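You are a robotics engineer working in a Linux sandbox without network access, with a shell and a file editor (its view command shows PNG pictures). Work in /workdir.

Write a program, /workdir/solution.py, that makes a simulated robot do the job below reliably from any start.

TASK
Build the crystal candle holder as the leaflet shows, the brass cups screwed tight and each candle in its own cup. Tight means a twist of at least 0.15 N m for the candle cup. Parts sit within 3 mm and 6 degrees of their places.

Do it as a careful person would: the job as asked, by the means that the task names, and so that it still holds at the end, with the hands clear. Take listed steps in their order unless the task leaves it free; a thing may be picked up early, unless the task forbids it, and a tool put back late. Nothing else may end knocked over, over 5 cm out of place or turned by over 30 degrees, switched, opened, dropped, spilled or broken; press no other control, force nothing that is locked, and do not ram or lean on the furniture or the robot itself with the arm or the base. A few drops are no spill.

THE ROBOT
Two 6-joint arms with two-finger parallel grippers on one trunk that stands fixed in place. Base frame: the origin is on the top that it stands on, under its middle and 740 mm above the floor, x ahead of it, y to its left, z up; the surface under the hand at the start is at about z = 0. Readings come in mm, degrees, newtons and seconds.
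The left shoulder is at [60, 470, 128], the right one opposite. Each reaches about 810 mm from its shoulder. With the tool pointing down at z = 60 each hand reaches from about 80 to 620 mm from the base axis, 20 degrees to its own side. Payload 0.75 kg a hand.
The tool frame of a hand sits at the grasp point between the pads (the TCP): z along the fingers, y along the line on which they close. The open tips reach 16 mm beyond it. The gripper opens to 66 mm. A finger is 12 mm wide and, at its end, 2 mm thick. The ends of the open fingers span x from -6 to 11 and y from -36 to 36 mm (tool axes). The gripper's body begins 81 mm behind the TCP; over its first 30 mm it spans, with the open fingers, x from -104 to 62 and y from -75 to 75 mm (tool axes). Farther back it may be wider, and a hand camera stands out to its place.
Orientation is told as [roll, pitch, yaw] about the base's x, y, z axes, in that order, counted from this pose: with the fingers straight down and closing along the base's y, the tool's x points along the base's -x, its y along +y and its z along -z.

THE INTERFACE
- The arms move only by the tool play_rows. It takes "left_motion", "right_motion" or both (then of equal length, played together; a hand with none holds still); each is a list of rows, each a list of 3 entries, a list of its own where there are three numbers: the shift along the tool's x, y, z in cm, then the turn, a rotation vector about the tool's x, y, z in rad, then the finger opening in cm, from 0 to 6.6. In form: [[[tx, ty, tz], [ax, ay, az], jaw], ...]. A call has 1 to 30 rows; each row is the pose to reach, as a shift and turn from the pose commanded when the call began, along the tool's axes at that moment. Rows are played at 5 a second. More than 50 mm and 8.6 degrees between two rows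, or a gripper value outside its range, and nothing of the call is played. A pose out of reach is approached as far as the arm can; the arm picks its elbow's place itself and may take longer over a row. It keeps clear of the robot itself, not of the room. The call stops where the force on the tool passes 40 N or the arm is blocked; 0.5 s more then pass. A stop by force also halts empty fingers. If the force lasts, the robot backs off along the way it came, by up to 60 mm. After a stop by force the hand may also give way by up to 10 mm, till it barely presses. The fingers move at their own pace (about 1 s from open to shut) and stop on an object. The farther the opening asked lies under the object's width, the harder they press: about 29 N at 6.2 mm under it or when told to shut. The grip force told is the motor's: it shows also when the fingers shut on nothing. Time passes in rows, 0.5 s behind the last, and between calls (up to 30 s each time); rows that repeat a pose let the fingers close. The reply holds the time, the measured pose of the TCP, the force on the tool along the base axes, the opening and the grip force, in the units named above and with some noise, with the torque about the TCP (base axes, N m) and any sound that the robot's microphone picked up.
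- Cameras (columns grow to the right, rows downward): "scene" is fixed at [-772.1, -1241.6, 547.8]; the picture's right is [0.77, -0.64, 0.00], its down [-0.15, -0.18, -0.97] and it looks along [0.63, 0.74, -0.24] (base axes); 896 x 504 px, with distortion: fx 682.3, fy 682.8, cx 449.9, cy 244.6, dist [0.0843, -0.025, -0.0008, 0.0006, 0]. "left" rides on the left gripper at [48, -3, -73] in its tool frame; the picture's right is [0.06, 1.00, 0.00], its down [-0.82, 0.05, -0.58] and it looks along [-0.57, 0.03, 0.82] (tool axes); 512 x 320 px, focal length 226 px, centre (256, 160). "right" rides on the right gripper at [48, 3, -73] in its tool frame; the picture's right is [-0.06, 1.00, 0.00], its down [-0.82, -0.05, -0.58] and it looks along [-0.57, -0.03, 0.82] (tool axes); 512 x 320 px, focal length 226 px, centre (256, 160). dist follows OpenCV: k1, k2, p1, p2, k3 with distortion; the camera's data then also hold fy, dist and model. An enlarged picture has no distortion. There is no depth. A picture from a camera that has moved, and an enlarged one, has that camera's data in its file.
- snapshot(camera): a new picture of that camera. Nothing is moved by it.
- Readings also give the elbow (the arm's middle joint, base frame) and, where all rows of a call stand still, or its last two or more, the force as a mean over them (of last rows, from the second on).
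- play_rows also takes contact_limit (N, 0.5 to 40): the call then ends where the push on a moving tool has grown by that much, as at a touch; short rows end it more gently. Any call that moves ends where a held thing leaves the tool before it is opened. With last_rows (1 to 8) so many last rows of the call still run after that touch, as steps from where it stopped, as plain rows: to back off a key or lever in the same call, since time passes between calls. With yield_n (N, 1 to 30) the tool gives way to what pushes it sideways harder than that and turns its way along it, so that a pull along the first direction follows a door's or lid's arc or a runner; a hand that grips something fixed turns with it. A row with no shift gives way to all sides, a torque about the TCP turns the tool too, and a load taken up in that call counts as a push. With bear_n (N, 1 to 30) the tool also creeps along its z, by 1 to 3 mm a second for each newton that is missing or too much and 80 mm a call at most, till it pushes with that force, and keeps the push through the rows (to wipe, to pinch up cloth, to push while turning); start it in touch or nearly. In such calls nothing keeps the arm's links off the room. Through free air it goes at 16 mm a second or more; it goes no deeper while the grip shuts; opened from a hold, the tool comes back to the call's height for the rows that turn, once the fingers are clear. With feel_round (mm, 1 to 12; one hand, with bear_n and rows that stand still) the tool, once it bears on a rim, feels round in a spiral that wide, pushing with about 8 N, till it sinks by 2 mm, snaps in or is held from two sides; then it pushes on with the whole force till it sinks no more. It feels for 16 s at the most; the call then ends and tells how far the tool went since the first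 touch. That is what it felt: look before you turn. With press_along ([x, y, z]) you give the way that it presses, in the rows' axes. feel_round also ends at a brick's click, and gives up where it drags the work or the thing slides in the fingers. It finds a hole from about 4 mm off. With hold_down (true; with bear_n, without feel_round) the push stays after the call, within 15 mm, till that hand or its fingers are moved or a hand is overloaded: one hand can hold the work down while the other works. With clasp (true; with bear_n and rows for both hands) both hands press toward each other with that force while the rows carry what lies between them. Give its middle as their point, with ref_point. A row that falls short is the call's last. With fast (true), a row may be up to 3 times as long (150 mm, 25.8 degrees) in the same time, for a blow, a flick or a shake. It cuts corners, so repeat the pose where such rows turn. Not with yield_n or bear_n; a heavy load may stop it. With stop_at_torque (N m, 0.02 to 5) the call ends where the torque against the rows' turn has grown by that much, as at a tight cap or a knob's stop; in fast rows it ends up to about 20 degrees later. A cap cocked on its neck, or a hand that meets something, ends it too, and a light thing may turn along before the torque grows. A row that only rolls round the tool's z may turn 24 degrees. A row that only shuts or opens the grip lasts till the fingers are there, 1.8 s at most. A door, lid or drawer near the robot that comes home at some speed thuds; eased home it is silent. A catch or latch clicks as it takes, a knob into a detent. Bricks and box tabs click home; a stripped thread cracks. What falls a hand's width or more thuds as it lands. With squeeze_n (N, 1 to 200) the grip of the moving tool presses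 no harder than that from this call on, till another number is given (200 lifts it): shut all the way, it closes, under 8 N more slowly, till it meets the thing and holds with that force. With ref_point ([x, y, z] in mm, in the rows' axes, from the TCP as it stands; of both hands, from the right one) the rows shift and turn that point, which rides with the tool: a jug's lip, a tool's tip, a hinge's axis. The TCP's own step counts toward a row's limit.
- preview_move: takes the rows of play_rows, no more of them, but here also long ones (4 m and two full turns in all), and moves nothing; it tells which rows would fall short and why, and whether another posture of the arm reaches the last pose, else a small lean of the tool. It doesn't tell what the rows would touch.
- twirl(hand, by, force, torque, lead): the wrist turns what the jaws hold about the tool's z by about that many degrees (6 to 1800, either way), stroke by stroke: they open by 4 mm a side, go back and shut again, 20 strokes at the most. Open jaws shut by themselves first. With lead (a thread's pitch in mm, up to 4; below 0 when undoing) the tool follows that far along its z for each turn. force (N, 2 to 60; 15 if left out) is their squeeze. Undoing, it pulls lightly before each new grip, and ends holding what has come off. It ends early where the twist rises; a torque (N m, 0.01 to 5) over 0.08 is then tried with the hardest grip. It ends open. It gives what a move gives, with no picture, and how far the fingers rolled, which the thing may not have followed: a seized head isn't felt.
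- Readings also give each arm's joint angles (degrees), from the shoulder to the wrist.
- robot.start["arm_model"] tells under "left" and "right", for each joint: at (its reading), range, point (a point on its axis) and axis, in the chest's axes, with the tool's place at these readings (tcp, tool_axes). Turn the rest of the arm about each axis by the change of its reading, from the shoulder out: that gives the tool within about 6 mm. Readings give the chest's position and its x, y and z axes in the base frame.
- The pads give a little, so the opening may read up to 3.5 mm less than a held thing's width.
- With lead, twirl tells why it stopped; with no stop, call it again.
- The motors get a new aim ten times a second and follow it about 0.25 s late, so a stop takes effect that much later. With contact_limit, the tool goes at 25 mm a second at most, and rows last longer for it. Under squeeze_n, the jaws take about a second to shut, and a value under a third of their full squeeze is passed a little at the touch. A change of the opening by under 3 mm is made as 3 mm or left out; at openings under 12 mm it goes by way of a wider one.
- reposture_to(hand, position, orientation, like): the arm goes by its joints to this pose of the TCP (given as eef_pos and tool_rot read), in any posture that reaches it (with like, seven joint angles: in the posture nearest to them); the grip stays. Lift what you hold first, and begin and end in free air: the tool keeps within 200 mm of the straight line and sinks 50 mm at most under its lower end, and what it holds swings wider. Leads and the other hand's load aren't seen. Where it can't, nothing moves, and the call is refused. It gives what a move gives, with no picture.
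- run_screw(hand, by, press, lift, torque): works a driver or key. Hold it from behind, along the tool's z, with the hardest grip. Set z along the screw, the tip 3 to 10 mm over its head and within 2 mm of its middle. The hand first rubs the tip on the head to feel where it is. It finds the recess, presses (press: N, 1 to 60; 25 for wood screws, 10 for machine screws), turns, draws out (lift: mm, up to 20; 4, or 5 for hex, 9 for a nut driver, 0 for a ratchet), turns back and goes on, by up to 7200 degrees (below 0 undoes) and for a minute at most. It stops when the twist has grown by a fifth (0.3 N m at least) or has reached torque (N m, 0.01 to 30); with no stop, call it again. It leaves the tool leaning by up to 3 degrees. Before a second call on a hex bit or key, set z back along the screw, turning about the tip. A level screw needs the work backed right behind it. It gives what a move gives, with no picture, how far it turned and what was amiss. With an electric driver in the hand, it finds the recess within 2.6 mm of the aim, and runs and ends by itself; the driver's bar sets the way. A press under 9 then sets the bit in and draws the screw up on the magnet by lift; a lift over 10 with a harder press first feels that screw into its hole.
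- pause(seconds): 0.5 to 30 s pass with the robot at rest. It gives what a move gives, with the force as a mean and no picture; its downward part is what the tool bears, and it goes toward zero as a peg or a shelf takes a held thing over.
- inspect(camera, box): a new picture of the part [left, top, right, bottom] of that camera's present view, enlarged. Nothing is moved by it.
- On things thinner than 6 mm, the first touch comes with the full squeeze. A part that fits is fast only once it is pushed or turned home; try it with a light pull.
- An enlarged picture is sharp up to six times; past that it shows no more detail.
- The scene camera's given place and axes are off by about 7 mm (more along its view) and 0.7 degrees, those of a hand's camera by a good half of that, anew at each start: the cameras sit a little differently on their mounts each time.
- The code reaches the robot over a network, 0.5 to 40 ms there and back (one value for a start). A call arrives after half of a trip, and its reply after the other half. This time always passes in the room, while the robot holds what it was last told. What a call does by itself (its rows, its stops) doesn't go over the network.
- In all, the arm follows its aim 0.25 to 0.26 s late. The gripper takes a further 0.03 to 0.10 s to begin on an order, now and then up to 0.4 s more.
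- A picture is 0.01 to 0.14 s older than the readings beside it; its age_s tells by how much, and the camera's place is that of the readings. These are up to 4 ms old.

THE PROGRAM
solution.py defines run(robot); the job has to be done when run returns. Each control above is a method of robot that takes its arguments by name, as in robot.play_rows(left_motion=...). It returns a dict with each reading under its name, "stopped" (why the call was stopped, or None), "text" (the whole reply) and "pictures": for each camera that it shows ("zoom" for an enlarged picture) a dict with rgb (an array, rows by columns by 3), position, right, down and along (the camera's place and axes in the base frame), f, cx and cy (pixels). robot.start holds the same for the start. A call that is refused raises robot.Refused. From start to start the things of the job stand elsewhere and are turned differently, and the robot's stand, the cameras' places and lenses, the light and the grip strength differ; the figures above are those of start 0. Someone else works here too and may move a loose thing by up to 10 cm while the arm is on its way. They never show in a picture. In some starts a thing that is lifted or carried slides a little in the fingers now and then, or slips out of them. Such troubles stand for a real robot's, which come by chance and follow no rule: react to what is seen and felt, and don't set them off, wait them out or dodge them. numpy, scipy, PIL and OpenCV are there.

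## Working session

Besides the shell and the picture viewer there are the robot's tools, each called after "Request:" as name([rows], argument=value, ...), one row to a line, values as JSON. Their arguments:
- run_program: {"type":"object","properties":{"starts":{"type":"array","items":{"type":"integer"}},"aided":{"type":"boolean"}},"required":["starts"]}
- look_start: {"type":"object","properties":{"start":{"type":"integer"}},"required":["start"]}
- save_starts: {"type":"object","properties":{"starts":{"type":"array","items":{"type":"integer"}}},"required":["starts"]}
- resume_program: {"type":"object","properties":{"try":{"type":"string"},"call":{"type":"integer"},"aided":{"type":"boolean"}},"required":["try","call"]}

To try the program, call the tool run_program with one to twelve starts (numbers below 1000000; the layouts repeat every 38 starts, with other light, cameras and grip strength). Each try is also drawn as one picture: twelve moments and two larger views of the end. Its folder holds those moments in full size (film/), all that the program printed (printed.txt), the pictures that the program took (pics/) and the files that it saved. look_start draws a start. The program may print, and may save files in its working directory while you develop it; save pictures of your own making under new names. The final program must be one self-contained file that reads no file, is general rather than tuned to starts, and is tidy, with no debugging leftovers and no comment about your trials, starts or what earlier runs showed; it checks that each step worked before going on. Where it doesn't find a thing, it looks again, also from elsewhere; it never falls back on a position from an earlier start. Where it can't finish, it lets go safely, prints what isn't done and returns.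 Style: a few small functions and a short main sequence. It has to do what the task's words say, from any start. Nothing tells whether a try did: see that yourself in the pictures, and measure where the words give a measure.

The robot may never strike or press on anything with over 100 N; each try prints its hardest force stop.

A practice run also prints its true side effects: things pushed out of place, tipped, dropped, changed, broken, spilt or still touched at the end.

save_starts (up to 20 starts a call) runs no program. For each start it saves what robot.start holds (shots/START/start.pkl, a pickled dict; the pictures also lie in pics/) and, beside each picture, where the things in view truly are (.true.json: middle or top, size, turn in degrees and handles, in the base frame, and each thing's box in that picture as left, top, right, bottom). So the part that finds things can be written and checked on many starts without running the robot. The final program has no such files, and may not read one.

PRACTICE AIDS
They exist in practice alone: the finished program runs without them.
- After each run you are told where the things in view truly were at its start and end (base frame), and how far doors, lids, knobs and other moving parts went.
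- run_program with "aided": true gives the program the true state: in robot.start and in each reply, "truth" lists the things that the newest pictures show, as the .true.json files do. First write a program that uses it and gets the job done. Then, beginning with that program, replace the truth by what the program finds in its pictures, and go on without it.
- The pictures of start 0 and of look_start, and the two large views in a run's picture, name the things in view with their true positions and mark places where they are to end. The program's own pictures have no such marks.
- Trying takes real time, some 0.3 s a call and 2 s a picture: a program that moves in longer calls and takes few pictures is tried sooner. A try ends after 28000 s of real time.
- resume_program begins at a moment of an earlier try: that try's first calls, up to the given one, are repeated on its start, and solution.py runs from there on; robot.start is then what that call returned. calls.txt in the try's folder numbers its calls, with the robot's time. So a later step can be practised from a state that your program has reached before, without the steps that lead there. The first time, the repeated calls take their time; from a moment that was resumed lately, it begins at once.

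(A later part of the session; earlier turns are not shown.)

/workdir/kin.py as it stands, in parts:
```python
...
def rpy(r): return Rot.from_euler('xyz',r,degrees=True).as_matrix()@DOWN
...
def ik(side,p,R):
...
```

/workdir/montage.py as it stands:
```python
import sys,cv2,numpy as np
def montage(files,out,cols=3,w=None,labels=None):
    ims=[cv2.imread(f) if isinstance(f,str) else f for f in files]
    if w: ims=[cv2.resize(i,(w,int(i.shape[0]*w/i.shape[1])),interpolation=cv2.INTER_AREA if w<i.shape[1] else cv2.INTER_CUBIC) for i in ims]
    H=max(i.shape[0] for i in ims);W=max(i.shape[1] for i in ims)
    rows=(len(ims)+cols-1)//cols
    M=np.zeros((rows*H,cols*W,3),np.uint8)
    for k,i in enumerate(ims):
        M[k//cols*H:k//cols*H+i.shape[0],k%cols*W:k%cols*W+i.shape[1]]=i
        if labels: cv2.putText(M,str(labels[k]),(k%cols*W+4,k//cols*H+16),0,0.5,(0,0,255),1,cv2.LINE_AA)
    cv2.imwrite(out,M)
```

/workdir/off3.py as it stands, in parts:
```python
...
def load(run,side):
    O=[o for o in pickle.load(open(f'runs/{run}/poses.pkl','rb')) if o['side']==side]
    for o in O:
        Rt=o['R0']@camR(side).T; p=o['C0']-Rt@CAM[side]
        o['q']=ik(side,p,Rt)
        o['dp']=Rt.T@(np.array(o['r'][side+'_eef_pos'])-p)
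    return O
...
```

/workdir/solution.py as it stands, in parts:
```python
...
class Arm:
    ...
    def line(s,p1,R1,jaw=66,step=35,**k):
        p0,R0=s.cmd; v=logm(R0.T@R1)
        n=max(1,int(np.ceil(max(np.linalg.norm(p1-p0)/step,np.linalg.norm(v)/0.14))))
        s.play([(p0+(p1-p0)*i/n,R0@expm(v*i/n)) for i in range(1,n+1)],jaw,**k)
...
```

Request:
run_program(starts=[5], aided=true)

```text
start 5: the program ran to its end; ended at 188 s after 160 calls; force stops 0; side effects: none; picture: runs/007_start5/film.png
truly, at the start (base frame, mm): crystal ball middle [463.0, 264.0, 28.0], turned 111.0 degrees; spool spacer middle [124.0, 17.0, 7.0], turned -34.0 degrees; crystal ball middle [108.0, 122.0, 19.0], turned -103.0 degrees; drip dish middle [79.0, -81.0, 7.0], turned -133.0 degrees; green candle middle [270.0, -7.0, 59.0], turned -90.0 degrees; crystal ball middle [90.0, 314.0, 19.0], turned -172.0 degrees; spool spacer middle [287.0, 120.0, 16.0], turned 78.0 degrees; crystal ball middle [262.0, 461.0, 19.0], turned -160.0 degrees; spool spacer middle [395.0, 280.0, 16.0], turned 145.0 degrees; crystal ball middle [379.0, 344.0, 28.0], turned -36.0 degrees; drip dish middle [327.0, -147.0, 16.0], turned -173.0 degrees; cream candle middle [270.0, -52.0, 59.0], turned -90.0 degrees; crystal ball middle [408.0, 463.0, 19.0], turned 26.0 degrees; drip dish middle [450.0, -130.0, 16.0], turned -90.0 degrees; pink candle middle [270.0, 38.0, 59.0], turned -90.0 degrees; candle cup middle [608.0, -167.0, 17.0], turned -43.0 degrees
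truly, at the end (base frame, mm): crystal ball middle [463.0, 264.0, 28.0], turned 111.0 degrees; spool spacer middle [124.0, 17.0, 7.0], turned -34.0 degrees; crystal ball middle [108.0, 122.0, 19.0], turned -103.0 degrees; drip dish middle [79.0, -81.0, 7.0], turned -133.0 degrees; green candle middle [270.0, -7.0, 59.0], turned -90.0 degrees; crystal ball middle [90.0, 314.0, 19.0], turned -172.0 degrees; spool spacer middle [287.0, 120.0, 16.0], turned 78.0 degrees; crystal ball middle [262.0, 461.0, 19.0], turned -160.0 degrees; spool spacer middle [395.0, 280.0, 16.0], turned 145.0 degrees; crystal ball middle [379.0, 344.0, 28.0], turned -36.0 degrees; drip dish middle [327.0, -147.0, 16.0], turned -173.0 degrees; cream candle middle [270.0, -52.0, 59.0], turned -90.0 degrees; crystal ball middle [408.0, 463.0, 19.0], turned 26.0 degrees; drip dish middle [450.0, -130.0, 16.0], turned -90.0 degrees; pink candle middle [270.0, 38.0, 59.0], turned -90.0 degrees; candle cup middle [608.0, -167.0, 17.0], turned -43.0 degrees
```

```bash
cd /workdir; cat > t.py <<'E'
from kin import *
import pickle
np.set_printoptions(precision=2,suppress=True,linewidth=200)
L=pickle.load(open('runs/007_start5/log.pkl','rb'))
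for i,l in enumerate(L):
    s=l['side']; r=l['r']
    if (s=='right' or i>45) and l['tag'] not in('repost','home','big','pause5'): continue
    q=ik(s,*l['cmd']); qm=ik(s,np.array(r[s+'_eef_pos']),rpy(r[s+'_tool_rot']))
    print(s[0],l['tag'],r['time_s'],np.degrees(q).round(1)[:3],np.degrees(qm-q),np.array(r[s+'_eef_pos'])-l['cmd'][0],r[s+'_contact_force'])
E
python3 t.py
```

```text
l repost 1.1 [-16.3 -19.1  95.8] [-0.07  0.87  0.03 -0.2  -0.23 -0.22] [ 2.9 -1.9 -4. ] [2.6, -2.0, 0.7]
l big 4.8 [-53.9  22.9  50. ] [-0.1   0.67  0.36 -0.12  0.47 -0.52] [-1.4 -0.1 -7.1] [-3.2, 4.1, -3.0]
l pause1 6.3 [-53.9  22.9  50. ] [-0.12  0.98 -0.19 -0.01  0.7  -0.4 ] [-0.6 -0.8 -6.9] [-1.4, 2.6, -0.5]
l pause5 11.8 [-53.9  22.9  50. ] [-0.12  0.97 -0.13 -0.01  0.56 -0.4 ] [-0.4 -1.1 -7.1] [-0.1, 0.0, 0.3]
l step 12.6 [-53.6  23.1  50.2] [-0.39  0.75 -0.26 -0.05  0.36 -0.51] [-2.04 -2.78 -4.66] [-1.1, -0.6, 1.0]
l step 13.4 [-53.4  23.4  50.5] [-0.16  0.69 -0.05 -0.18  0.26 -0.35] [-1.04 -1.79 -5.25] [0.6, -1.5, 1.3]
l step 14.1 [-53.1  23.6  50.7] [-0.43  0.47  0.03  0.2  -0.05 -0.42] [-1.51 -2.62 -3.87] [-0.4, -0.9, 1.2]
l step 14.8 [-52.9  23.9  51. ] [-0.14  0.31  0.2  -0.23 -0.13 -0.18] [-1.05 -1.69 -3.51] [-0.2, -0.2, 2.0]
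l step 15.5 [-52.6  24.1  51.2] [-0.18  0.63  0.17 -0.03  0.23 -0.17] [-1.06 -1.07 -5.78] [-1.6, 2.1, -1.6]
l step 16.3 [-52.4  24.4  51.5] [-0.34  0.39  0.57 -0.07 -0.39 -0.37] [-1.74 -2.49 -5.98] [0.1, -0.5, 1.6]
l step 17.0 [-52.6  24.1  51.2] [ 0.02  0.75  0.71  0.09  0.06 -0.04] [ 0.24  0.43 -9.38] [-1.3, 3.0, -0.7]
l step 17.8 [-52.9  23.9  51. ] [ 0.1   0.98  0.69  0.41  0.11 -0.04] [  1.85   1.11 -11.11] [-2.1, 3.2, -3.2]
l step 18.5 [-53.1  23.6  50.7] [0.33 1.26 0.58 0.05 0.4  0.2 ] [  2.29   1.58 -12.77] [-1.4, 2.1, -2.1]
l step 19.2 [-53.4  23.4  50.5] [ 0.37  1.61  0.47 -0.04  0.12  0.23] [  3.56  -0.09 -15.15] [1.7, -2.5, 0.0]
l step 19.9 [-53.6  23.1  50.2] [0.32 1.78 0.49 0.08 0.38 0.14] [  3.26   0.32 -16.56] [-0.5, 2.0, -1.2]
l step 20.6 [-53.9  22.9  50. ] [0.28 1.97 0.31 0.02 0.52 0.3 ] [  3.1  -0.4 -17.3] [0.1, 1.7, -2.7]
l step 21.3 [-54.1  22.6  49.7] [ 0.35  1.9   0.41 -0.06  0.05  0.27] [  4.17  -1.35 -17.26] [2.5, -4.4, 0.5]
l step 22.1 [-54.4  22.4  49.5] [ 0.41  1.88  0.65 -0.02  0.27  0.27] [  3.97  -0.03 -18.35] [1.2, -2.4, -0.5]
l step 22.8 [-54.6  22.1  49.2] [ 0.35  1.75  1.03 -0.09 -0.13  0.03] [  3.7   -0.84 -19.26] [0.9, -1.6, -1.0]
l step 23.7 [-54.9  21.9  49. ] [ 0.34  1.98  0.35 -0.04  0.16  0.16] [  4.36  -1.68 -17.8 ] [3.1, -3.7, 1.0]
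l step 24.6 [-55.1  21.6  48.7] [ 0.22  1.67  0.68  0.02 -0.12  0.31] [  3.56  -1.85 -16.97] [3.6, -6.0, 2.4]
l step 25.3 [-55.4  21.4  48.5] [0.22 1.64 0.93 0.29 0.01 0.21] [  3.78  -0.65 -18.06] [2.7, -1.5, -0.2]
l step 26.0 [-55.1  21.6  48.7] [-0.04  1.39  0.64  0.04 -0.2  -0.05] [  1.66  -2.75 -14.47] [3.3, -4.6, 2.2]
l step 26.7 [-54.9  21.9  49. ] [-0.27  1.08  0.53 -0.13  0.07 -0.17] [ -1.24  -2.78 -11.4 ] [-1.0, 1.3, -1.7]
l step 27.4 [-54.6  22.1  49.2] [-0.22  0.83  0.7  -0.17 -0.29 -0.16] [ -0.9   -2.84 -10.16] [1.8, -4.6, 2.8]
l step 28.2 [-54.4  22.4  49.5] [-0.24  0.72  0.29 -0.12 -0.02 -0.1 ] [-1.13 -2.43 -7.25] [-0.7, -0.9, 1.0]
l step 29.0 [-54.1  22.6  49.7] [-0.18  0.38  0.82 -0.06 -0.25 -0.05] [-1.23 -1.15 -7.16] [-3.2, 3.7, -3.0]
l step 29.7 [-53.9  22.9  50. ] [-0.26  0.21  0.96 -0.1  -0.57  0.03] [-1.6 -1.9 -6.5] [1.0, -2.1, 2.8]
l away 30.6 [-53.8  24.7  48.6] [-0.3   0.29  1.2   0.07 -0.01  0.3 ] [-2.8   0.09 -8.38] [-3.3, 6.0, -2.9]
l dither 32.7 [-53.9  22.9  50. ] [-0.02  1.44  0.82 -0.1   0.14 -0.03] [  0.3  -1.3 -15.6] [-2.2, 2.3, -2.7]
l away 33.6 [-52.6  22.5  50.2] [-0.3   1.61  0.68  0.34 -0.23 -0.2 ] [  0.93  -3.33 -16.13] [2.8, -4.3, 1.3]
l dither 35.8 [-53.9  22.9  50. ] [-0.03  1.13  0.66 -0.1   0.11  0.16] [  0.1  -1.1 -12.3] [0.7, -0.2, 0.2]
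l away 36.7 [-54.6  24.   49.2] [ 0.35  0.38  1.04 -0.13 -0.03  0.2 ] [ 1.34  2.35 -8.4 ] [-2.9, 5.9, -3.9]
l dither 38.8 [-53.9  22.9  50. ] [-0.    1.65  0.54 -0.1  -0.09 -0.02] [  1.5  -2.7 -15.9] [1.8, -3.2, 0.2]
l away 39.7 [-55.1  21.9  51. ] [ 0.2   1.47  0.5   0.21 -0.04 -0.39] [  3.38  -0.9  -14.18] [2.1, -3.0, 0.8]
l dither 41.8 [-53.9  22.9  50. ] [ 0.06  0.62  0.65  0.21  0.13 -0.06] [ 0.8  0.9 -8.2] [-2.8, 4.7, -2.5]
l away 42.7 [-52.   23.8  50.1] [-0.2   0.28  0.69  0.19  0.04 -0.21] [-1.36  0.13 -5.77] [-1.4, 1.6, 0.4]
l dither 44.8 [-53.9  22.9  50. ] [-0.05  1.28  0.31 -0.1   0.21  0.04] [  0.4  -1.8 -11.8] [1.9, -2.2, 0.1]
l away 45.8 [-53.8  21.3  50.5] [-0.09  1.58  0.33 -0.03 -0.04 -0.35] [  1.43  -3.29 -14.15] [4.2, -5.8, 3.8]
l dither 47.9 [-53.9  22.9  50. ] [ 0.03  0.68  0.62  0.1   0.2  -0.12] [ 0.3  0.6 -8.5] [-0.9, 1.0, -1.0]
l big 49.4 [-56.6   3.3  88.7] [ 0.13  1.7  -0.29  0.25  1.   -0.15] [  2.3  -0.2 -14.4] [2.8, -3.3, 1.0]
l pause1 50.9 [-56.6   3.3  88.7] [ 0.12  1.59 -0.05  0.26  0.75 -0.16] [  2.1  -0.  -14.8] [2.6, -3.3, 1.3]
l pause5 56.4 [-56.6   3.3  88.7] [ 0.11  1.47  0.12  0.2   0.72 -0.06] [  1.5   0.4 -14.8] [2.5, -2.7, 0.5]
l step 57.1 [-56.4   3.5  89. ] [-0.14  1.18  0.27 -0.05 -0.   -0.31] [ -0.33  -1.97 -12.06] [1.8, -3.6, 0.4]
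l step 57.8 [-56.1   3.8  89.2] [-0.25  0.95  0.08 -0.21  0.37 -0.4 ] [-2.03 -1.89 -9.35] [0.2, -1.1, 0.7]
l step 58.5 [-55.9   4.   89.5] [-0.37  0.68  0.17  0.12  0.09 -0.46] [-2.1  -1.95 -7.17] [0.0, -1.6, 1.1]
l home 94.8 [-16.3 -19.1  95.8] [-0.36  0.8   0.06  0.06 -0.32  0.25] [ 2.8 -2.3 -3.8] [2.9, -0.8, 1.0]
r repost 2.1 [ 16.3 -19.1  95.8] [-0.27  0.89  1.01  0.25 -0.3  -0.52] [ 1.3  0.  -9. ] [1.3, 0.7, -1.9]
r big 97.5 [53.9 22.9 50. ] [-0.09  0.7   0.41  0.12  0.39  0.52] [-0.  -0.6 -7.6] [-2.2, -5.4, -2.5]
r pause5 104.5 [53.9 22.9 50. ] [-0.09  0.96 -0.06  0.12  0.59  0.42] [ 0.5  0.1 -7.4] [-3.1, -3.2, -2.1]
r big 142.1 [56.6  3.3 88.7] [-0.27  1.49  0.18  0.23  0.53 -0.42] [  1.9  -0.2 -15.1] [3.2, 3.5, 0.9]
r pause5 149.1 [56.6  3.3 88.7] [-0.17  1.14  0.73  0.11 -0.07 -0.35] [  1.1  -0.5 -14.9] [1.4, 2.5, 1.1]
r home 187.6 [ 16.3 -19.1  95.8] [ 0.36  0.76 -0.03 -0.06 -0.2  -0.35] [ 2.5  2.2 -3.2] [2.4, 0.2, 2.0]
```

```bash
cd /workdir; mkdir -p src; cat > src/a_kin.py <<'E'
import itertools

import cv2
import numpy as np
from scipy import ndimage, optimize
from scipy.spatial.transform import Rotation

# ---------------------------------------------------------------- geometry (mm, radians)

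X, Y, UP = np.eye(3)
DOWN = np.diag([-1.0, 1.0, -1.0])
rad = np.radians
norm = np.linalg.norm


def unit(v):
    return v / np.maximum(norm(v, axis=-1, keepdims=True), 1e-9)


def turn(rotvec):
    return cv2.Rodrigues(np.asarray(rotvec, float))[0]


def rotvec(R):
    return Rotation.from_matrix(R).as_rotvec()


def angle(a, b):
    return np.arccos(np.clip(unit(a) @ unit(b), -1, 1))


def swing(a, b):
    """The shortest rotation that takes direction a to direction b."""
    axis = np.cross(a, b)
    return turn(unit(axis if norm(axis) > 1e-6 else across(a)[0]) * angle(a, b))


def across(axis):
    """Two unit vectors square to the axis and to each other."""
    u = unit(np.cross(axis, X if abs(axis[0]) < 0.8 else Y))
    return u, np.cross(axis, u)


def frame(position, R=np.eye(3)):
    T = np.eye(4)
    T[:3, :3], T[:3, 3] = R, position
    return T


def apply(T, points):
    return np.asarray(points) @ T[:3, :3].T + T[:3, 3]


def inverse(T):
    return frame(-T[:3, 3] @ T[:3, :3], T[:3, :3].T)


def shifted(T, by):
    return frame(T[:3, 3] + by, T[:3, :3])


def between(A, B, share):
    R = A[:3, :3] @ turn(share * rotvec(A[:3, :3].T @ B[:3, :3]))
    return frame(A[:3, 3] + share * (B[:3, 3] - A[:3, 3]), R)


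def gap(A, B):
    """Distance and angle between two poses."""
    cosine = (np.trace(A[:3, :3].T @ B[:3, :3]) - 1) / 2
    return norm(A[:3, 3] - B[:3, 3]), np.arccos(np.clip(cosine, -1, 1))


# ---------------------------------------------------------------- the arms' kinematics

UPPER, FORE, HAND, BEND = 305.85, 300.0, 199.85, rad(11.227)
SHOULDER = {"left": np.array([60.0, 470, 128]), "right": np.array([60.0, -470, 128])}
SENSE = {"left": np.array([-1, 1, 1, -1, 1, -1]), "right": np.ones(6)}
LOWEST, HIGHEST = rad([-170, -100, 13, -170, 8, -172]), rad([170, 68, 175, 170, 125, 172])


def chain(side, q):
    """Tool pose, and a point on and the direction of each joint's axis."""
    waist = turn(q[0] * UP)
    shoulder = SHOULDER[side]
    elbow = shoulder + UPPER * (waist @ turn((q[1] + BEND) * Y))[:, 2]
    fore = waist @ turn((q[1] + q[2]) * Y)
    wrist = elbow + FORE * fore[:, 2]
    pitch = fore @ turn(q[3] * UP) @ turn(q[4] * Y)
    R = pitch @ turn(q[5] * UP)
    points = np.array([shoulder, shoulder, elbow, wrist, wrist, wrist])
    axes = np.array([UP, waist[:, 1], waist[:, 1], fore[:, 2], pitch[:, 1], R[:, 2]])
    return frame(wrist + HAND * R[:, 2], R), points, axes


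def forward(side, q):
    return chain(side, q)[0]


def solve(side, T):
    """Joint angles for a tool pose; beyond reach, those of the stretched arm."""
    w = T[:3, 3] - HAND * T[:3, 2] - SHOULDER[side]
    d = np.clip(norm(w), 20, UPPER + FORE - 1e-6)
    waist, lean = np.arctan2(w[1], w[0]), np.arctan2(norm(w[:2]), w[2])
    upper = lean - np.arccos((UPPER ** 2 + d * d - FORE ** 2) / (2 * UPPER * d))
    fore = lean + np.arccos((FORE ** 2 + d * d - UPPER ** 2) / (2 * FORE * d))
    M = (turn(waist * UP) @ turn(fore * Y)).T @ T[:3, :3]
    return np.array([waist, upper - BEND, fore - upper + BEND, np.arctan2(M[1, 2], M[0, 2]),
                     np.arccos(np.clip(M[2, 2], -1, 1)), np.arctan2(M[2, 1], -M[2, 0])])


def sag(side, q):
    """How far the soft joints hang below their command."""
    T, points, axes = chain(side, q)
    loads = [(0.8, points[1:3].mean(0), 2), (0.7, points[2:4].mean(0), 3),
             (0.8, points[3] + 80 * T[:3, 2], 6)]
    torque = np.zeros(6)
    for mass, centre, joints in loads:
        levers = np.cross(centre - points[:joints], -9.81e-3 * mass * UP)
        torque[:joints] += (levers * axes[:joints]).sum(1)
    return torque * rad([0, 0.19, 0.19, 1.0, 1.0, 0])


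E
cat > t.py <<'E'
exec(open('src/a_kin.py').read())
import pickle
np.set_printoptions(precision=2,suppress=True,linewidth=200)
def rpy(r): return Rotation.from_euler('xyz',r,degrees=True).as_matrix()@DOWN
for st in (5,16):
  L=[l for l in pickle.load(open(f'runs/006_start{st}/log.pkl','rb')) if l['side']=='right']
  E=[];G=[];D=[];prev=None
  for l in L:
    s='right'; r=l['r']
    q=solve(s,frame(*l['cmd'])); qm=solve(s,frame(r[s+'_eef_pos'],rpy(r[s+'_tool_rot'])))
    if prev is not None: E.append(np.degrees(qm-q)); G.append(sag(s,q)/rad([1,.19,.19,1,1,1])); D.append(np.sign(q-prev))
    prev=q
  E,G,D=map(np.array,(E,G,D))
  for j in range(6):
    A=np.c_[G[:,j],D[:,j],np.ones(len(E))]; x=np.linalg.lstsq(A,E[:,j],rcond=None)[0]; print(j,x,np.std(A@x-E[:,j]).round(2))
E
python3 t.py
```

```text
0 [ 0.   -0.27 -0.35] 0.36
1 [ 0.15 -0.45 -0.01] 0.29
2 [-0.12 -0.44  1.5 ] 0.28
3 [ 1.34 -0.07  0.7 ] 0.31
4 [ 0.42 -0.16 -0.23] 0.28
5 [ 0.   -0.33 -0.57] 0.47
0 [ 0.   -0.25 -0.37] 0.33
1 [ 0.17 -0.52 -0.11] 0.34
2 [-0.38 -0.66  2.59] 0.38
3 [ 1.85 -0.04  0.37] 0.36
4 [ 0.81 -0.12 -0.27] 0.34
5 [ 0.   -0.3  -0.53] 0.43
```

```bash
cd /workdir; cat > plan_views.py <<'E'
exec(open('src/a_kin.py').read())
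import sys
np.set_printoptions(precision=2,suppress=True,linewidth=200)
def mount(side):
    s=1 if side=='left' else -1
    M=np.array([[0.0605*s,0.9982,0],[-0.8165,0.0495*s,-0.5753],[-0.5743,0.0348*s,0.8179]]).T
    return frame([47.7,-2.8*s,-72.6],M)
mask=np.ones((320,512),np.uint8)
cv2.fillPoly(mask,[np.array([(0,135),(185,95),(195,135),(125,320),(0,320)]),np.array([(512,135),(335,95),(325,135),(395,320),(512,320)])],0)
mask[213:]=0; mask[:12]=0; mask[:,:12]=0; mask[:,-12:]=0
def vis(C,P):
    c=apply(inverse(C),P); uv=c[:,:2]/np.maximum(c[:,2:],1e-3)*225.7+[256,160]
    ok=(c[:,2]>0)&(uv[:,0]>0)&(uv[:,0]<511)&(uv[:,1]>0)&(uv[:,1]<319)
    u=uv.astype(int); ok[ok]=mask[u[ok,1],u[ok,0]]>0
    return ok,unit(C[:3,3]-P)[:,2]
for side in ('left','right'):
    rng=np.random.default_rng(0); sg=1 if side=='left' else -1
    ys=np.arange(-40,530,30) if sg>0 else np.arange(-400,80,30)
    P=np.array([(x,y,15) for x in np.arange(-80,660,30) for y in ys],float)
    P=P[(norm(P[:,:2]-SHOULDER[side][:2],axis=1)>115)&(norm(P[:,:2],axis=1)>70)&~((P[:,0]>520)&(P[:,1]>-130)&(P[:,1]<230))&((P[:,0]>20)|(np.abs(P[:,1])<350))]
    M=[np.array([(x+dx,y,9) for x in np.arange(80,340,25) for y in np.arange(-240,330,25)],float) for dx in (0,150)]
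    C=[]
    while len(C)<3000:
        q=rad(np.round([sg*rng.uniform(-85,10),rng.uniform(-35,25),rng.uniform(30,115),rng.uniform(-35,35),rng.uniform(50,112),rng.uniform(-160,160)]))
        T,pts,ax=chain(side,q); p=T[:3,3]
        if not(255<p[2]<350) or T[2,2]>-0.8 or p[0]>430 or norm(p[:2])<220 or norm(pts[3,:2])<220 or (sg>0 and (pts[2,1]>500 or p[1]>440)): continue
        cam=T@mount(side); ok,cz=vis(cam,P); cov=ok*np.clip((cz-0.62)/0.25,0,1)
        Hs=[]
        for m in M:
            okm,czm=vis(cam,m); m=m[okm&(czm>0.6)]
            H=np.zeros((15,15))
            if len(m)>20:
                d=m-cam[:3,3]
                Jc=np.zeros((6,15))
                for j in range(6): Jc[:3,j]=np.cross(ax[j],cam[:3,3]-pts[j])*rad(1); Jc[3:,j]=ax[j]*rad(1)
                Jc[:3,6:9]=np.eye(3); Jc[:3,9:12]=T[:3,:3]; Jc[3:,12:15]=T[:3,:3]*rad(1)
                for k in (0,1):
                    n=np.tile(np.eye(3)[k],(len(m),1)); n[:,2]=-d[:,k]/d[:,2]
                    J=np.c_[n,np.cross(d,n)]@Jc; H+=J.T@J/4
            Hs.append(H)
        C.append((q,cov,Hs))
    prior=np.diag(1/np.array([4,.6,.6,4,4,3,8,8,1,4,4,4,.4,.4,.4])**2)
    def cost(S):
        cov=sum(C[i][1] for i in S)
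        c=np.mean(np.maximum(2.2-cov,0)**2)*4
        for k in (0,1):
            V=np.diag(np.linalg.inv(prior+sum(C[i][2][k] for i in S)))
            c+=V[:5].sum()*20+V[9:12].sum()*1.0+V[6:9].sum()*.5
        return c
    S=list(rng.integers(0,len(C),9))
    for it in range(3):
        for k in range(len(S)):
            S[k]=min(range(len(C)),key=lambda i:cost(S[:k]+[i]+S[k+1:]))
    S.sort(key=lambda i:C[i][0][5])
    cov=sum(C[i][1] for i in S); print(side,cost(S),np.percentile(cov,[0,2,10,50]),P[cov<0.8][:,:2].tolist())
    for k in (0,1): print(np.sqrt(np.diag(np.linalg.inv(prior+sum(C[i][2][k] for i in S)))))
    for i in S: T=forward(side,C[i][0]); print(np.degrees(C[i][0]).round().astype(int).tolist(),T[:3,3].round(),T[:3,2])
E
time python3 plan_views.py
```

```text
left 2.2441614134307475 [0.25 1.   1.59 2.8 ] [[-80.0, -40.0], [-80.0, -10.0]]
[0.04 0.07 0.07 0.02 0.05 0.4  0.23 0.22 0.55 0.33 0.44 0.27 0.03 0.04 0.4 ]
[0.03 0.07 0.06 0.02 0.05 0.4  0.27 0.23 0.53 0.38 0.45 0.28 0.03 0.05 0.4 ]
[-3, -13, 86, -25, 89, -155] [389. 368. 349.] [ 0.26 -0.44 -0.86]
[-52, -15, 101, -22, 70, -128] [226. 143. 285.] [-0.03 -0.53 -0.85]
[-12, -12, 80, -3, 110, 13] [333. 402. 347.] [ 0.02 -0.06 -1.  ]
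[-36, -9, 85, 33, 102, 58] [367. 378. 337.] [ 0.31  0.43 -0.85]
[-61, -14, 87, -16, 106, 70] [146. 205. 329.] [-0.23 -0.13 -0.96]
[-2, -29, 103, -11, 109, 80] [242. 428. 306.] [-0.06 -0.18 -0.98]
[-28, 9, 57, -15, 106, 95] [394. 236. 345.] [-0.01 -0.28 -0.96]
[-62, -13, 81, 2, 111, 127] [194. 233. 346.] [ 0.04  0.   -1.  ]
[-67, -14, 93, 27, 78, 136] [280. 179. 328.] [ 0.55 -0.17 -0.82]
right 2.09749196471653 [0.18 0.87 1.61 2.98] [[-80.0, -340.0], [-80.0, -10.0], [-80.0, 20.0], [-80.0, 50.0], [-50.0, 50.0], [460.0, 50.0]]
[0.03 0.05 0.05 0.02 0.04 0.4  0.22 0.23 0.44 0.32 0.41 0.29 0.03 0.04 0.4 ]
[0.03 0.06 0.07 0.02 0.04 0.4  0.26 0.24 0.48 0.36 0.44 0.31 0.03 0.05 0.4 ]
[84, -20, 97, -31, 84, -111] [ 194. -178.  336.] [ 0.54  0.24 -0.81]
[27, -33, 100, 0, 108, -71] [ 220. -388.  330.] [ 0.08  0.04 -1.  ]
[51, 8, 57, 4, 111, -70] [ 293. -162.  345.] [-0.01  0.09 -1.  ]
[29, 11, 57, 11, 109, -3] [ 395. -243.  327.] [-0.05  0.18 -0.98]
[62, -28, 98, 19, 111, 24] [  94. -277.  333.] [-0.28  0.11 -0.95]
[48, -27, 106, 32, 84, 85] [ 158. -203.  318.] [-0.22  0.55 -0.81]
[5, -23, 103, 29, 77, 126] [ 357. -349.  320.] [ 0.33  0.5  -0.8 ]
[43, 7, 64, -7, 81, 139] [ 422. -165.  341.] [ 0.42  0.23 -0.88]
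[42, 16, 54, 31, 105, 141] [ 313. -109.  329.] [-0.3   0.4  -0.87]
real	0m16.943s
user	0m16.955s
sys	0m0.062s
```

```bash
cd /workdir; cat > src/b_arm.py <<'E'
# ---------------------------------------------------------------- moving and looking

OPEN = 66.0
FRICTION = rad([0.22, 0.5, 0.3, 0.1, 0.1, 0.2])


class Trouble(Exception):
    """A step did not work out."""


def camera_mount(side):
    s = 1 if side == "left" else -1
    axes = np.array([[0.0605 * s, 0.9982, 0], [-0.8165, 0.0495 * s, -0.5753], [-0.5743, 0.0348 * s, 0.8179]])
    return frame([47.7, -2.8 * s, -72.6], Rotation.from_matrix(axes.T).as_matrix())


class Picture:
    """A hand camera's picture, with the camera's calibrated pose."""

    def __init__(self, arm, data):
        self.side, self.q, self.jaw = arm.side, arm.read_joints(), arm.width()
        self.rgb, self.f = data["rgb"], data["f"]
        self.centre = np.array([data["cx"], data["cy"]]) - 0.5
        axes = Rotation.from_matrix(np.c_[data["right"], data["down"], data["along"]]).as_matrix()
        self.read = frame(data["position"], axes) @ inverse(camera_mount(arm.side))
        self.place(arm)

    def place(self, arm):
        self.tool = arm.corrected(self.read, self.q)
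        self.pose = self.tool @ arm.mount()
        self.eye = self.pose[:3, 3]

    def project(self, points):
        c = (points - self.eye) @ self.pose[:3, :3]
        return c[..., :2] / np.maximum(c[..., 2:], 1e-3) * self.f + self.centre

    def rays(self, pixels):
        c = (np.asarray(pixels, float) - self.centre) / self.f
        return c @ self.pose[:3, :2].T + self.pose[:3, 2]

    def on_level(self, pixels, z):
        rays = self.rays(pixels)
        return self.eye + rays * (z - self.eye[2]) / rays[..., 2:]


class Arm:
    """One arm. Poses are true ones: the calibration in `error` turns readings into them."""

    def __init__(self, robot, side):
        self.robot, self.side, self.reading = robot, side, robot.start
        self.error = np.zeros(15)  # joint zeros, base shift, camera shift, camera turn
        self.jaw, self.aim = OPEN, None

    def get(self, name):
        return np.array(self.reading[f"{self.side}_{name}"], float)

    def width(self):
        return float(self.get("grip_width"))

    def read_joints(self):
        return rad(np.delete(self.get("joint angles"), 2)) * SENSE[self.side]

    def read_pose(self):
        R = Rotation.from_euler("xyz", self.get("tool_rot"), degrees=True).as_matrix()
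        return frame(self.get("eef_pos"), R @ DOWN)

    def corrected(self, read, q):
        T = forward(self.side, q + self.error[:6]) @ inverse(forward(self.side, q)) @ read
        return shifted(T, self.error[6:9])

    def mount(self):
        nominal = camera_mount(self.side)
        return frame(nominal[:3, 3] + self.error[9:12], turn(self.error[12:]) @ nominal[:3, :3])

    def pose(self):
        return self.corrected(self.read_pose(), self.read_joints())

    def joints(self, T=None):
        """The joint readings at which the tool truly stands at T (default: where it is)."""
        T = self.pose() if T is None else T
        return solve(self.side, shifted(T, -self.error[6:9])) - self.error[:6]

    def pose_at(self, q):
        return shifted(forward(self.side, q + self.error[:6]), self.error[6:9])

    def call(self, name, **arguments):
        self.reading = getattr(self.robot, name)(**arguments)
        return self.reading["stopped"]

    def anchor(self):
        """In free air: command the pose that holds the arm where it is, so that the command is known."""
        self.call("pause", seconds=0.5)
        q = self.read_joints()
        q = np.clip(q - sag(self.side, q), LOWEST - rad([4, 3, 0, 4, 4, 2]), HIGHEST + rad([4, 1, 2, 4, 0.5, 2]))
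        self.aim = forward(self.side, q)
        angles = Rotation.from_matrix(self.aim[:3, :3] @ DOWN).as_euler("xyz", degrees=True)
        self.call("reposture_to", hand=self.side, position=self.aim[:3, 3].tolist(),
                  orientation=angles.tolist(), like=self.get("joint angles").tolist())

    def play(self, aims, **options):
        """Command these poses, one a row. Returns why the arm stopped early, or None."""
        for first in range(0, len(aims), 30):
            steps = [inverse(self.aim) @ aim for aim in aims[first:first + 30]]
            rows = [[(T[:3, 3] / 10).tolist(), rotvec(T[:3, :3]).tolist(), self.jaw / 10] for T in steps]
            stopped = self.call("play_rows", **{f"{self.side}_motion": rows}, **options)
            self.aim = self.read_pose() if stopped else self.aim @ steps[-1]
            if stopped:
                return stopped
        return None

    def follow(self, way, step=35.0, **options):
        """Go through these joint readings, making up for sag and friction."""
        here, command = self.joints(), solve(self.side, self.aim)
        slack = command - here + sag(self.side, here)
        aims = []
        for q in way:
            need = np.tanh((q - here) / rad(0.08))
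            slack += np.abs(need) * (np.where(slack * np.sign(need) < FRICTION, FRICTION * np.sign(need), slack) - slack)
            goal = q - sag(self.side, q) + np.clip(slack, -3 * FRICTION - rad(0.5), 3 * FRICTION + rad(0.5))
            goal[2] = max(goal[2], BEND + rad(1))
            aims += rows_between(self.side, command, goal, step)
            here, command = q, goal
        return self.play(aims, **options)

    def straight(self, T, step=35.0, **options):
        """Move the tool to T in a straight line."""
        start = self.pose()
        distance, turned = gap(start, T)
        count = int(max(distance / min(step, 15), turned / 0.1)) + 1
        return self.follow([self.joints(between(start, T, (i + 1) / count)) for i in range(count)], step, **options)

    def settle(self, T, within=1.5, tries=4):
        """Nudge the tool until it stands at T."""
        for _ in range(tries):
            distance, turned = gap(self.pose(), T)
            if distance + 50 * turned < within + 0.5:
                return
            self.straight(T)

    def set_jaw(self, opening, **options):
        self.jaw = float(opening)
        self.play([self.aim], **options)

    def look(self, box):
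        reply = self.robot.inspect(camera=self.side, box=[int(v) for v in box])
        return Picture(self, reply["pictures"]["zoom"])

    def look_around(self):
        """The upper two thirds of the camera's view, enlarged three times."""
        self.call("pause", seconds=0.5)
        return [self.look([x, y, x + 171, y + 107]) for x in (0, 170, 341) for y in (0, 106)]

    def look_at(self, point, radius):
        """An enlarged picture of what lies within radius of the point."""
        c = apply(inverse(self.pose() @ self.mount()), point)
        half = np.clip(225.7 * radius * norm(c) / max(c[2], 1) ** 2, 27, 160) * np.array([1.6, 1])
        middle = np.clip(225.7 * c[:2] / max(c[2], 1) + [256, 160], half, [512, 320] - half)
        return self.look(np.r_[middle - half, middle + half].round())


def rows_between(side, q0, q1, step):
    """Poses from q0 to q1 by the joints, near enough to each other to be rows."""
    for count in itertools.count(1):
        poses = [forward(side, q0 + (q1 - q0) * i / count) for i in range(count + 1)]
        gaps = np.array([gap(a, b) for a, b in zip(poses, poses[1:])])
        if gaps[:, 0].max() < max(step, 10) * 1.3 and gaps[:, 1].max() < 0.14:
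            return poses[1:]


E
cat > src/c_calib.py <<'E'
# ---------------------------------------------------------------- calibration on the mat's grid

MAT_TOP, GRID = 9.0, 20.0
SURVEY = {
    "left": [[-3, -13, 86, -25, 89, -155], [-52, -15, 101, -22, 70, -128], [-12, -12, 80, -3, 110, 13],
             [-36, -9, 85, 33, 102, 58], [-28, 9, 57, -15, 106, 95], [-61, -14, 87, -16, 106, 70],
             [-62, -13, 81, 2, 111, 127], [-67, -14, 93, 27, 78, 136], [-2, -29, 103, -11, 109, 80]],
    "right": [[27, -33, 100, 0, 108, -71], [84, -20, 97, -31, 84, -111], [51, 8, 57, 4, 111, -70],
              [29, 11, 57, 11, 109, -3], [62, -28, 98, 19, 111, 24], [48, -27, 106, 32, 84, 85],
              [42, 16, 54, 31, 105, 141], [43, 7, 64, -7, 81, 139], [5, -23, 103, 29, 77, 126]]}
PARKED = rad([0, -15, 90, 0, 100, 0])
ERROR_SPREAD = np.r_[rad([3, 0.7, 0.7, 5, 4, 3]), 15, 15, 1, 4, 4, 4, rad([0.4, 0.4, 0.3])]


def mat_colour(rgb):
    r, g, b = cv2.split(cv2.GaussianBlur(rgb.astype(np.float32), (0, 0), 2))
    total = r + g + b + 1
    return ((g - r) / total > 0.06) & ((g - b) / total > -0.05) & (total > 90)


def grid_marks(picture):
    """Points on the mat's thin light lines and the lines' directions, as rays in the camera's axes."""
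    grey = cv2.GaussianBlur(np.log(picture.rgb.sum(2, dtype=np.float32) + 20), (0, 0), 1.5)
    gx, gy, xx, xy, yy = (cv2.Sobel(grey, cv2.CV_32F, a, b) / (8 if a + b == 1 else 4)
                          for a, b in ((1, 0), (0, 1), (2, 0), (1, 1), (0, 2)))
    spread = np.hypot((xx - yy) / 2, xy)
    crest, flank = (xx + yy) / 2 - spread, (xx + yy) / 2 + spread
    normal = np.exp(0.5j * np.arctan2(-2 * xy, yy - xx))
    off = -(gx * normal.real + gy * normal.imag) / np.minimum(crest, -1e-6)
    on = cv2.erode(mat_colour(picture.rgb).astype(np.uint8), np.ones((11, 11)), borderValue=0) > 0
    on &= (crest < -0.004) & (np.abs(flank) < -0.4 * crest) & (np.abs(off) < 0.6)
    _, label, stats, _ = cv2.connectedComponentsWithStats(on.astype(np.uint8))
    on &= stats[label, cv2.CC_STAT_AREA] >= 10
    v, u = np.nonzero(on)
    point = (u + 1j * v + (off * normal)[on] - complex(*picture.centre)) / picture.f
    along = 1j * normal[on]
    return np.c_[point.real, point.imag, np.ones(len(u))], np.c_[along.real, along.imag, np.zeros(len(u))]


def calibrate(arm, views):
    """Fit the arm's errors so that the grid is square and regular in all views.

    Returns the share of the marks that then lie on the grid."""
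    marks = []
    for pictures in views:
        points, alongs = (np.concatenate(part) for part in zip(*map(grid_marks, pictures)))
        every = len(points) // 1200 + 1
        marks.append((pictures[0], points[::every], alongs[::every]))

    def on_mat(error):
        arm.error = error
        places, bearings = [], []
        for picture, points, alongs in marks:
            picture.place(arm)
            a, b = (rays @ picture.pose[:3, :3].T for rays in (points, points + 1e-3 * alongs))
            a, b = (r[:, :2] * (MAT_TOP - picture.eye[2]) / np.minimum(r[:, 2:], -0.05) for r in (a, b))
            places.append(picture.eye[:2] + a)
            bearings.append((b - a) @ [1, 1j])
        return np.concatenate(places), np.angle(np.concatenate(bearings))

    def skew(error):
        return np.sin(4 * on_mat(error)[1]) / 4

    def stray(error):
        return (on_mat(error)[0][square, family[square]] + GRID / 2) % GRID - GRID / 2

    def fit(residual, error, scales):
        for scale in scales:
            error = gauss_newton(residual, error, ERROR_SPREAD, scale, weight=0.05)
        return error

    level = fit(skew, np.zeros(15), [0.3, 0.15, 0.08])
    square = np.abs(np.sin(2 * on_mat(level)[1])) < 0.35
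    family = (np.abs(np.cos(on_mat(level)[1])) > 0.7).astype(int)
    fits = [fit(stray, level + np.r_[np.zeros(6), x, y, np.zeros(7)], [5, 3, 1.5, 0.7])
            for x, y in itertools.product((-GRID / 3, 0, GRID / 3), repeat=2)]
    shares = [np.mean(np.abs(stray(error)) < 1) for error in fits]
    arm.error = fits[int(np.argmax(shares))]
    arm.error[6:8] = (arm.error[6:8] + GRID / 2) % GRID - GRID / 2
    for picture in itertools.chain(*views):
        picture.place(arm)
    return max(shares)


def gauss_newton(residual, x, spread, scale, weight=1.0, rounds=3):
    """Robust least squares; x is expected within `spread` of zero, residuals within `scale`."""
    for _ in range(rounds):
        r = residual(x) / scale
        J = np.array([residual(x + 1e-4 * step) / scale - r for step in np.diag(spread)]).T / 1e-4
        w = weight / (1 + r * r) ** 2
        x = x - spread * np.linalg.solve(J.T @ (J * w[:, None]) + np.eye(len(x)), J.T @ (w * r) + x / spread)
    return x


def survey(arm):
    """Pictures of the arm's half of the bench, from high up."""
    views = []
    for posture in SURVEY[arm.side]:
        arm.follow([rad(posture)], step=35)
        views.append(arm.look_around())
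    arm.follow([PARKED])
    return views


E
cat > exp.py <<'E'
import pickle,time
np.set_printoptions(precision=2,suppress=True,linewidth=200)
def dump(name,obj):
    def conv(o):
        if isinstance(o,Picture): return dict(PIC=dict(o.__dict__))
        if isinstance(o,(list,tuple)): return [conv(x) for x in o]
        if isinstance(o,dict): return {k:conv(v) for k,v in o.items()}
        return o
    pickle.dump(conv(obj),open(name,'wb'))
def run(robot):
    arms={s:Arm(robot,s) for s in('left','right')}
    for a in arms.values():
        a.anchor(); a.straight(shifted(a.pose(),UP*max(0,280-a.pose()[2,3]))) if a.get('joint angles')[3]>50 else a.follow([a.joints()+rad([0,-25,25,0,0,0])])
        a.follow([PARKED])
    V={}
    for s,a in arms.items():
        V[s]=survey(a)
        t=time.time(); print(s,calibrate(a,V[s]),np.degrees(a.error[:6]),a.error[6:12],np.degrees(a.error[12:]),time.time()-t)
    dump('survey.pkl',dict(V=V,err={s:a.error for s,a in arms.items()},truth=robot.start.get('truth')))
    if robot.start['left_eef_pos'][0]!=360.3: return
    L,R=arms['left'],arms['right']; G=[]
    R.follow([R.joints(frame([260,-150,330],np.array([[0,0,1],[1,0,0],[0,1,0.]]).T))])
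    print(R.pose(),np.degrees(R.joints()))
    for jaw in (66,40):
      L.set_jaw(jaw)
      for yaw in ((-180,-135,-90,-45,0,45,90) if jaw==66 else (-90,)):
        T=frame([260,130,265],turn(rad(yaw)*UP)@DOWN); L.follow([L.joints(T)]); L.settle(T)
        R.call('pause',seconds=.5); L.reading=R.reading
        G.append([L.pose(),jaw,R.look_at(apply(T,[0,0,-70]),110),R.look_at(apply(T,[0,0,-20]),45)])
    dump('grip.pkl',G)
E
cat src/a_kin.py src/b_arm.py src/c_calib.py exp.py > solution.py
```

```text
(no output)
```

Request:
run_program(starts=[5,0,3], aided=true)

```text
start 5: the program ran to its end; ended at 128 s after 189 calls; force stops 0; side effects: none; picture: runs/008_start5/film.png
truly, at the start (base frame, mm): crystal ball middle [463.0, 264.0, 28.0], turned 111.0 degrees; spool spacer middle [124.0, 17.0, 7.0], turned -34.0 degrees; crystal ball middle [108.0, 122.0, 19.0], turned -103.0 degrees; drip dish middle [79.0, -81.0, 7.0], turned -133.0 degrees; green candle middle [270.0, -7.0, 59.0], turned -90.0 degrees; crystal ball middle [90.0, 314.0, 19.0], turned -172.0 degrees; spool spacer middle [287.0, 120.0, 16.0], turned 78.0 degrees; crystal ball middle [262.0, 461.0, 19.0], turned -160.0 degrees; spool spacer middle [395.0, 280.0, 16.0], turned 145.0 degrees; crystal ball middle [379.0, 344.0, 28.0], turned -36.0 degrees; drip dish middle [327.0, -147.0, 16.0], turned -173.0 degrees; cream candle middle [270.0, -52.0, 59.0], turned -90.0 degrees; crystal ball middle [408.0, 463.0, 19.0], turned 26.0 degrees; drip dish middle [450.0, -130.0, 16.0], turned -90.0 degrees; pink candle middle [270.0, 38.0, 59.0], turned -90.0 degrees; candle cup middle [608.0, -167.0, 17.0], turned -43.0 degrees
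truly, at the end (base frame, mm): crystal ball middle [463.0, 264.0, 28.0], turned 111.0 degrees; spool spacer middle [124.0, 17.0, 7.0], turned -34.0 degrees; crystal ball middle [108.0, 122.0, 19.0], turned -103.0 degrees; drip dish middle [79.0, -81.0, 7.0], turned -133.0 degrees; green candle middle [270.0, -7.0, 59.0], turned -90.0 degrees; crystal ball middle [90.0, 314.0, 19.0], turned -172.0 degrees; spool spacer middle [287.0, 120.0, 16.0], turned 78.0 degrees; crystal ball middle [262.0, 461.0, 19.0], turned -160.0 degrees; spool spacer middle [395.0, 280.0, 16.0], turned 145.0 degrees; crystal ball middle [379.0, 344.0, 28.0], turned -36.0 degrees; drip dish middle [327.0, -147.0, 16.0], turned -173.0 degrees; cream candle middle [270.0, -52.0, 59.0], turned -90.0 degrees; crystal ball middle [408.0, 463.0, 19.0], turned 26.0 degrees; drip dish middle [450.0, -130.0, 16.0], turned -90.0 degrees; pink candle middle [270.0, 38.0, 59.0], turned -90.0 degrees; candle cup middle [608.0, -167.0, 17.0], turned -43.0 degrees
left 0.985548418972332 [ 0.39  0.11  0.25 -1.7   2.29  1.19] [-4.28 -6.76  1.2   1.31 -3.4   0.61] [ 0.15 -0.07  0.04] 7.7382307052612305
right 0.3989208633093525 [ 1.37 -1.13  0.44 -5.52  0.84  0.9 ] [ 0.55  1.47 -0.01 -4.42 -1.55  2.98] [-0.29  0.25  0.01] 8.016977548599243
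[[  -0.01    1.     -0.    259.26]
 [   0.      0.      1.   -150.39]
 [   1.      0.01   -0.    331.85]
 [   0.      0.      0.      1.  ]] [ 29.34 -19.92 129.53 106.33  60.36  66.76]

start 0: the program ran to its end; ended at 90 s after 154 calls; force stops 0; side effects: none; picture: runs/008_start0/film.png
truly, at the start (base frame, mm): crystal ball middle [378.0, 244.0, 28.0], turned 121.0 degrees; spool spacer middle [167.0, 204.0, 12.0], turned -165.0 degrees; crystal ball middle [91.0, 61.0, 19.0], turned -144.0 degrees; drip dish middle [273.0, -185.0, 16.0], turned -32.0 degrees; green candle middle [220.0, -57.0, 59.0], turned -90.0 degrees; spool spacer middle [207.0, 141.0, 16.0], turned -25.0 degrees; crystal ball middle [109.0, 229.0, 19.0], turned 178.0 degrees; spool spacer middle [363.0, 337.0, 16.0], turned 49.0 degrees; crystal ball middle [87.0, 342.0, 19.0], turned -40.0 degrees; drip dish middle [256.0, -278.0, 16.0], turned 173.0 degrees; cream candle middle [220.0, -102.0, 59.0], turned -90.0 degrees; crystal ball middle [433.0, 376.0, 19.0], turned -125.0 degrees; drip dish middle [359.0, -174.0, 16.0], turned -83.0 degrees; pink candle middle [220.0, -12.0, 59.0], turned -90.0 degrees; candle cup middle [104.0, -140.0, 17.0], turned -51.0 degrees; candle cup middle [343.0, -320.0, 15.0], turned 178.0 degrees
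truly, at the end (base frame, mm): crystal ball middle [378.0, 244.0, 28.0], turned 121.0 degrees; spool spacer middle [167.0, 204.0, 12.0], turned -165.0 degrees; crystal ball middle [91.0, 61.0, 19.0], turned -144.0 degrees; drip dish middle [273.0, -185.0, 16.0], turned -32.0 degrees; green candle middle [220.0, -57.0, 59.0], turned -90.0 degrees; spool spacer middle [207.0, 141.0, 16.0], turned -25.0 degrees; crystal ball middle [109.0, 229.0, 19.0], turned 178.0 degrees; spool spacer middle [363.0, 337.0, 16.0], turned 49.0 degrees; crystal ball middle [87.0, 342.0, 19.0], turned -40.0 degrees; cream candle middle [220.0, -102.0, 59.0], turned -90.0 degrees; crystal ball middle [433.0, 376.0, 19.0], turned -125.0 degrees; drip dish middle [359.0, -174.0, 16.0], turned -83.0 degrees; pink candle middle [220.0, -12.0, 59.0], turned -90.0 degrees; candle cup middle [104.0, -140.0, 17.0], turned -51.0 degrees; candle cup middle [343.0, -320.0, 15.0], turned 178.0 degrees; candle cup middle [418.0, -321.0, 15.0], turned 177.0 degrees
left 0.9932100210723483 [-0.39  0.31 -0.28  1.08 -1.58  1.66] [ 9.27 -1.99  0.36 -3.47 -2.4   3.59] [ 0.28 -0.05  0.03] 7.797970771789551
right 0.9884602703593801 [-0.31 -0.29 -0.07  0.72 -0.85  5.05] [-9.36 -0.84 -0.72 -0.72 -2.1   2.21] [-0.06  0.05  0.08] 6.172491550445557

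start 3: the program ran to its end; ended at 91 s after 154 calls; force stops 0; side effects: none; picture: runs/008_start3/film.png
truly, at the start (base frame, mm): crystal ball middle [121.0, 138.0, 28.0], turned 132.0 degrees; spool spacer middle [37.0, 102.0, 7.0], turned -82.0 degrees; crystal ball middle [290.0, 280.0, 28.0], turned 91.0 degrees; drip dish middle [182.0, -206.0, 16.0], turned 130.0 degrees; green candle middle [120.0, -57.0, 59.0], turned -90.0 degrees; crystal ball middle [125.0, 332.0, 28.0], turned -23.0 degrees; spool spacer middle [129.0, 52.0, 16.0], turned 171.0 degrees; crystal ball middle [-65.0, 207.0, 19.0], turned -147.0 degrees; spool spacer middle [360.0, 267.0, 12.0], turned -86.0 degrees; crystal ball middle [197.0, 392.0, 19.0], turned 106.0 degrees; drip dish middle [67.0, -275.0, 12.0], turned -80.0 degrees; cream candle middle [120.0, -102.0, 59.0], turned -90.0 degrees; crystal ball middle [377.0, 401.0, 19.0], turned -30.0 degrees; drip dish middle [377.0, -264.0, 7.0], turned 159.0 degrees; pink candle middle [120.0, -12.0, 59.0], turned -90.0 degrees; candle cup middle [5.0, -123.0, 17.0], turned 169.0 degrees
truly, at the end (base frame, mm): crystal ball middle [121.0, 138.0, 28.0], turned 132.0 degrees; spool spacer middle [37.0, 102.0, 7.0], turned -82.0 degrees; crystal ball middle [290.0, 280.0, 28.0], turned 91.0 degrees; drip dish middle [182.0, -206.0, 16.0], turned 130.0 degrees; green candle middle [120.0, -57.0, 59.0], turned -90.0 degrees; crystal ball middle [125.0, 332.0, 28.0], turned -23.0 degrees; spool spacer middle [129.0, 52.0, 16.0], turned 171.0 degrees; crystal ball middle [-65.0, 207.0, 19.0], turned -147.0 degrees; spool spacer middle [360.0, 267.0, 12.0], turned -86.0 degrees; crystal ball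 middle [197.0, 392.0, 19.0], turned 106.0 degrees; drip dish middle [67.0, -275.0, 12.0], turned -80.0 degrees; cream candle middle [120.0, -102.0, 59.0], turned -90.0 degrees; crystal ball middle [377.0, 401.0, 19.0], turned -30.0 degrees; drip dish middle [377.0, -264.0, 7.0], turned 159.0 degrees; pink candle middle [120.0, -12.0, 59.0], turned -90.0 degrees; candle cup middle [5.0, -123.0, 17.0], turned 169.0 degrees
left 0.972716829408386 [-0.66  0.03  0.23  2.07  0.11  0.12] [-3.82 -2.04  0.01  0.54 -4.62  0.48] [0.66 0.03 0.01] 6.899573802947998
right 0.9789640352861344 [-1.36 -0.5   0.23  4.18 -2.01  1.45] [-9.77 -3.16  0.8   2.3  -3.11  2.72] [0.08 0.23 0.02] 8.414552450180054
```

```bash
cd /workdir; cat > dev.py <<'E'
import glob,pickle,time,sys,json
for _f in sorted(glob.glob('/workdir/src/*.py')): exec(compile(open(_f).read(),_f,'exec'))
from montage import montage
np.set_printoptions(precision=2,suppress=True,linewidth=200)
def load(name):
    def conv(o):
        if isinstance(o,dict) and 'PIC' in o:
            p=Picture.__new__(Picture); p.__dict__.update(o['PIC']); return p
        if isinstance(o,(list,tuple)): return [conv(x) for x in o]
        if isinstance(o,dict): return {k:conv(v) for k,v in o.items()}
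        return o
    return conv(pickle.load(open(name,'rb')))
class FakeRobot: start={}
def fake(side,err=None):
    a=Arm(FakeRobot,side)
    if err is not None: a.error=err
    return a
def bgr(p): return p.rgb[...,::-1].copy()
E
cat > t.py <<'E'
from dev import *
D=load('runs/008_start5/survey.pkl')
a=fake('right')
import dev
g=dev.gauss_newton
def gn(res,x,spread,scale,**k):
    x=g(res,x,spread,scale,**k)
    if scale<.5: print(scale,np.degrees(x[:6]),np.median(np.abs(res(x))),len(res(x)))
    return x
dev.gauss_newton=gn
print(calibrate(a,D['V']['right']))
print([sum(len(grid_marks(p)[0]) for p in v) for v in D['V']['right']])
G=load('runs/008_start5/grip.pkl')
montage([bgr(g[2]) for g in G]+[bgr(G[k][3]) for k in (0,2,4,7)],'v/m.png',3,640)
E
python3 t.py
```

```text
0.3 [ 0.12 -0.   -0.   -3.71  0.26 -0.11] 0.06194016051944006 9565
0.15 [ 0.34 -0.01 -0.01 -4.71  0.27 -0.03] 0.061367273842475076 9565
0.08 [ 0.5  -0.03 -0.03 -4.96  0.25  0.11] 0.061425727354748876 9565
0.3989208633093525
[1637, 8103, 6729, 8035, 1802, 6703, 5273, 7062, 4267]
```

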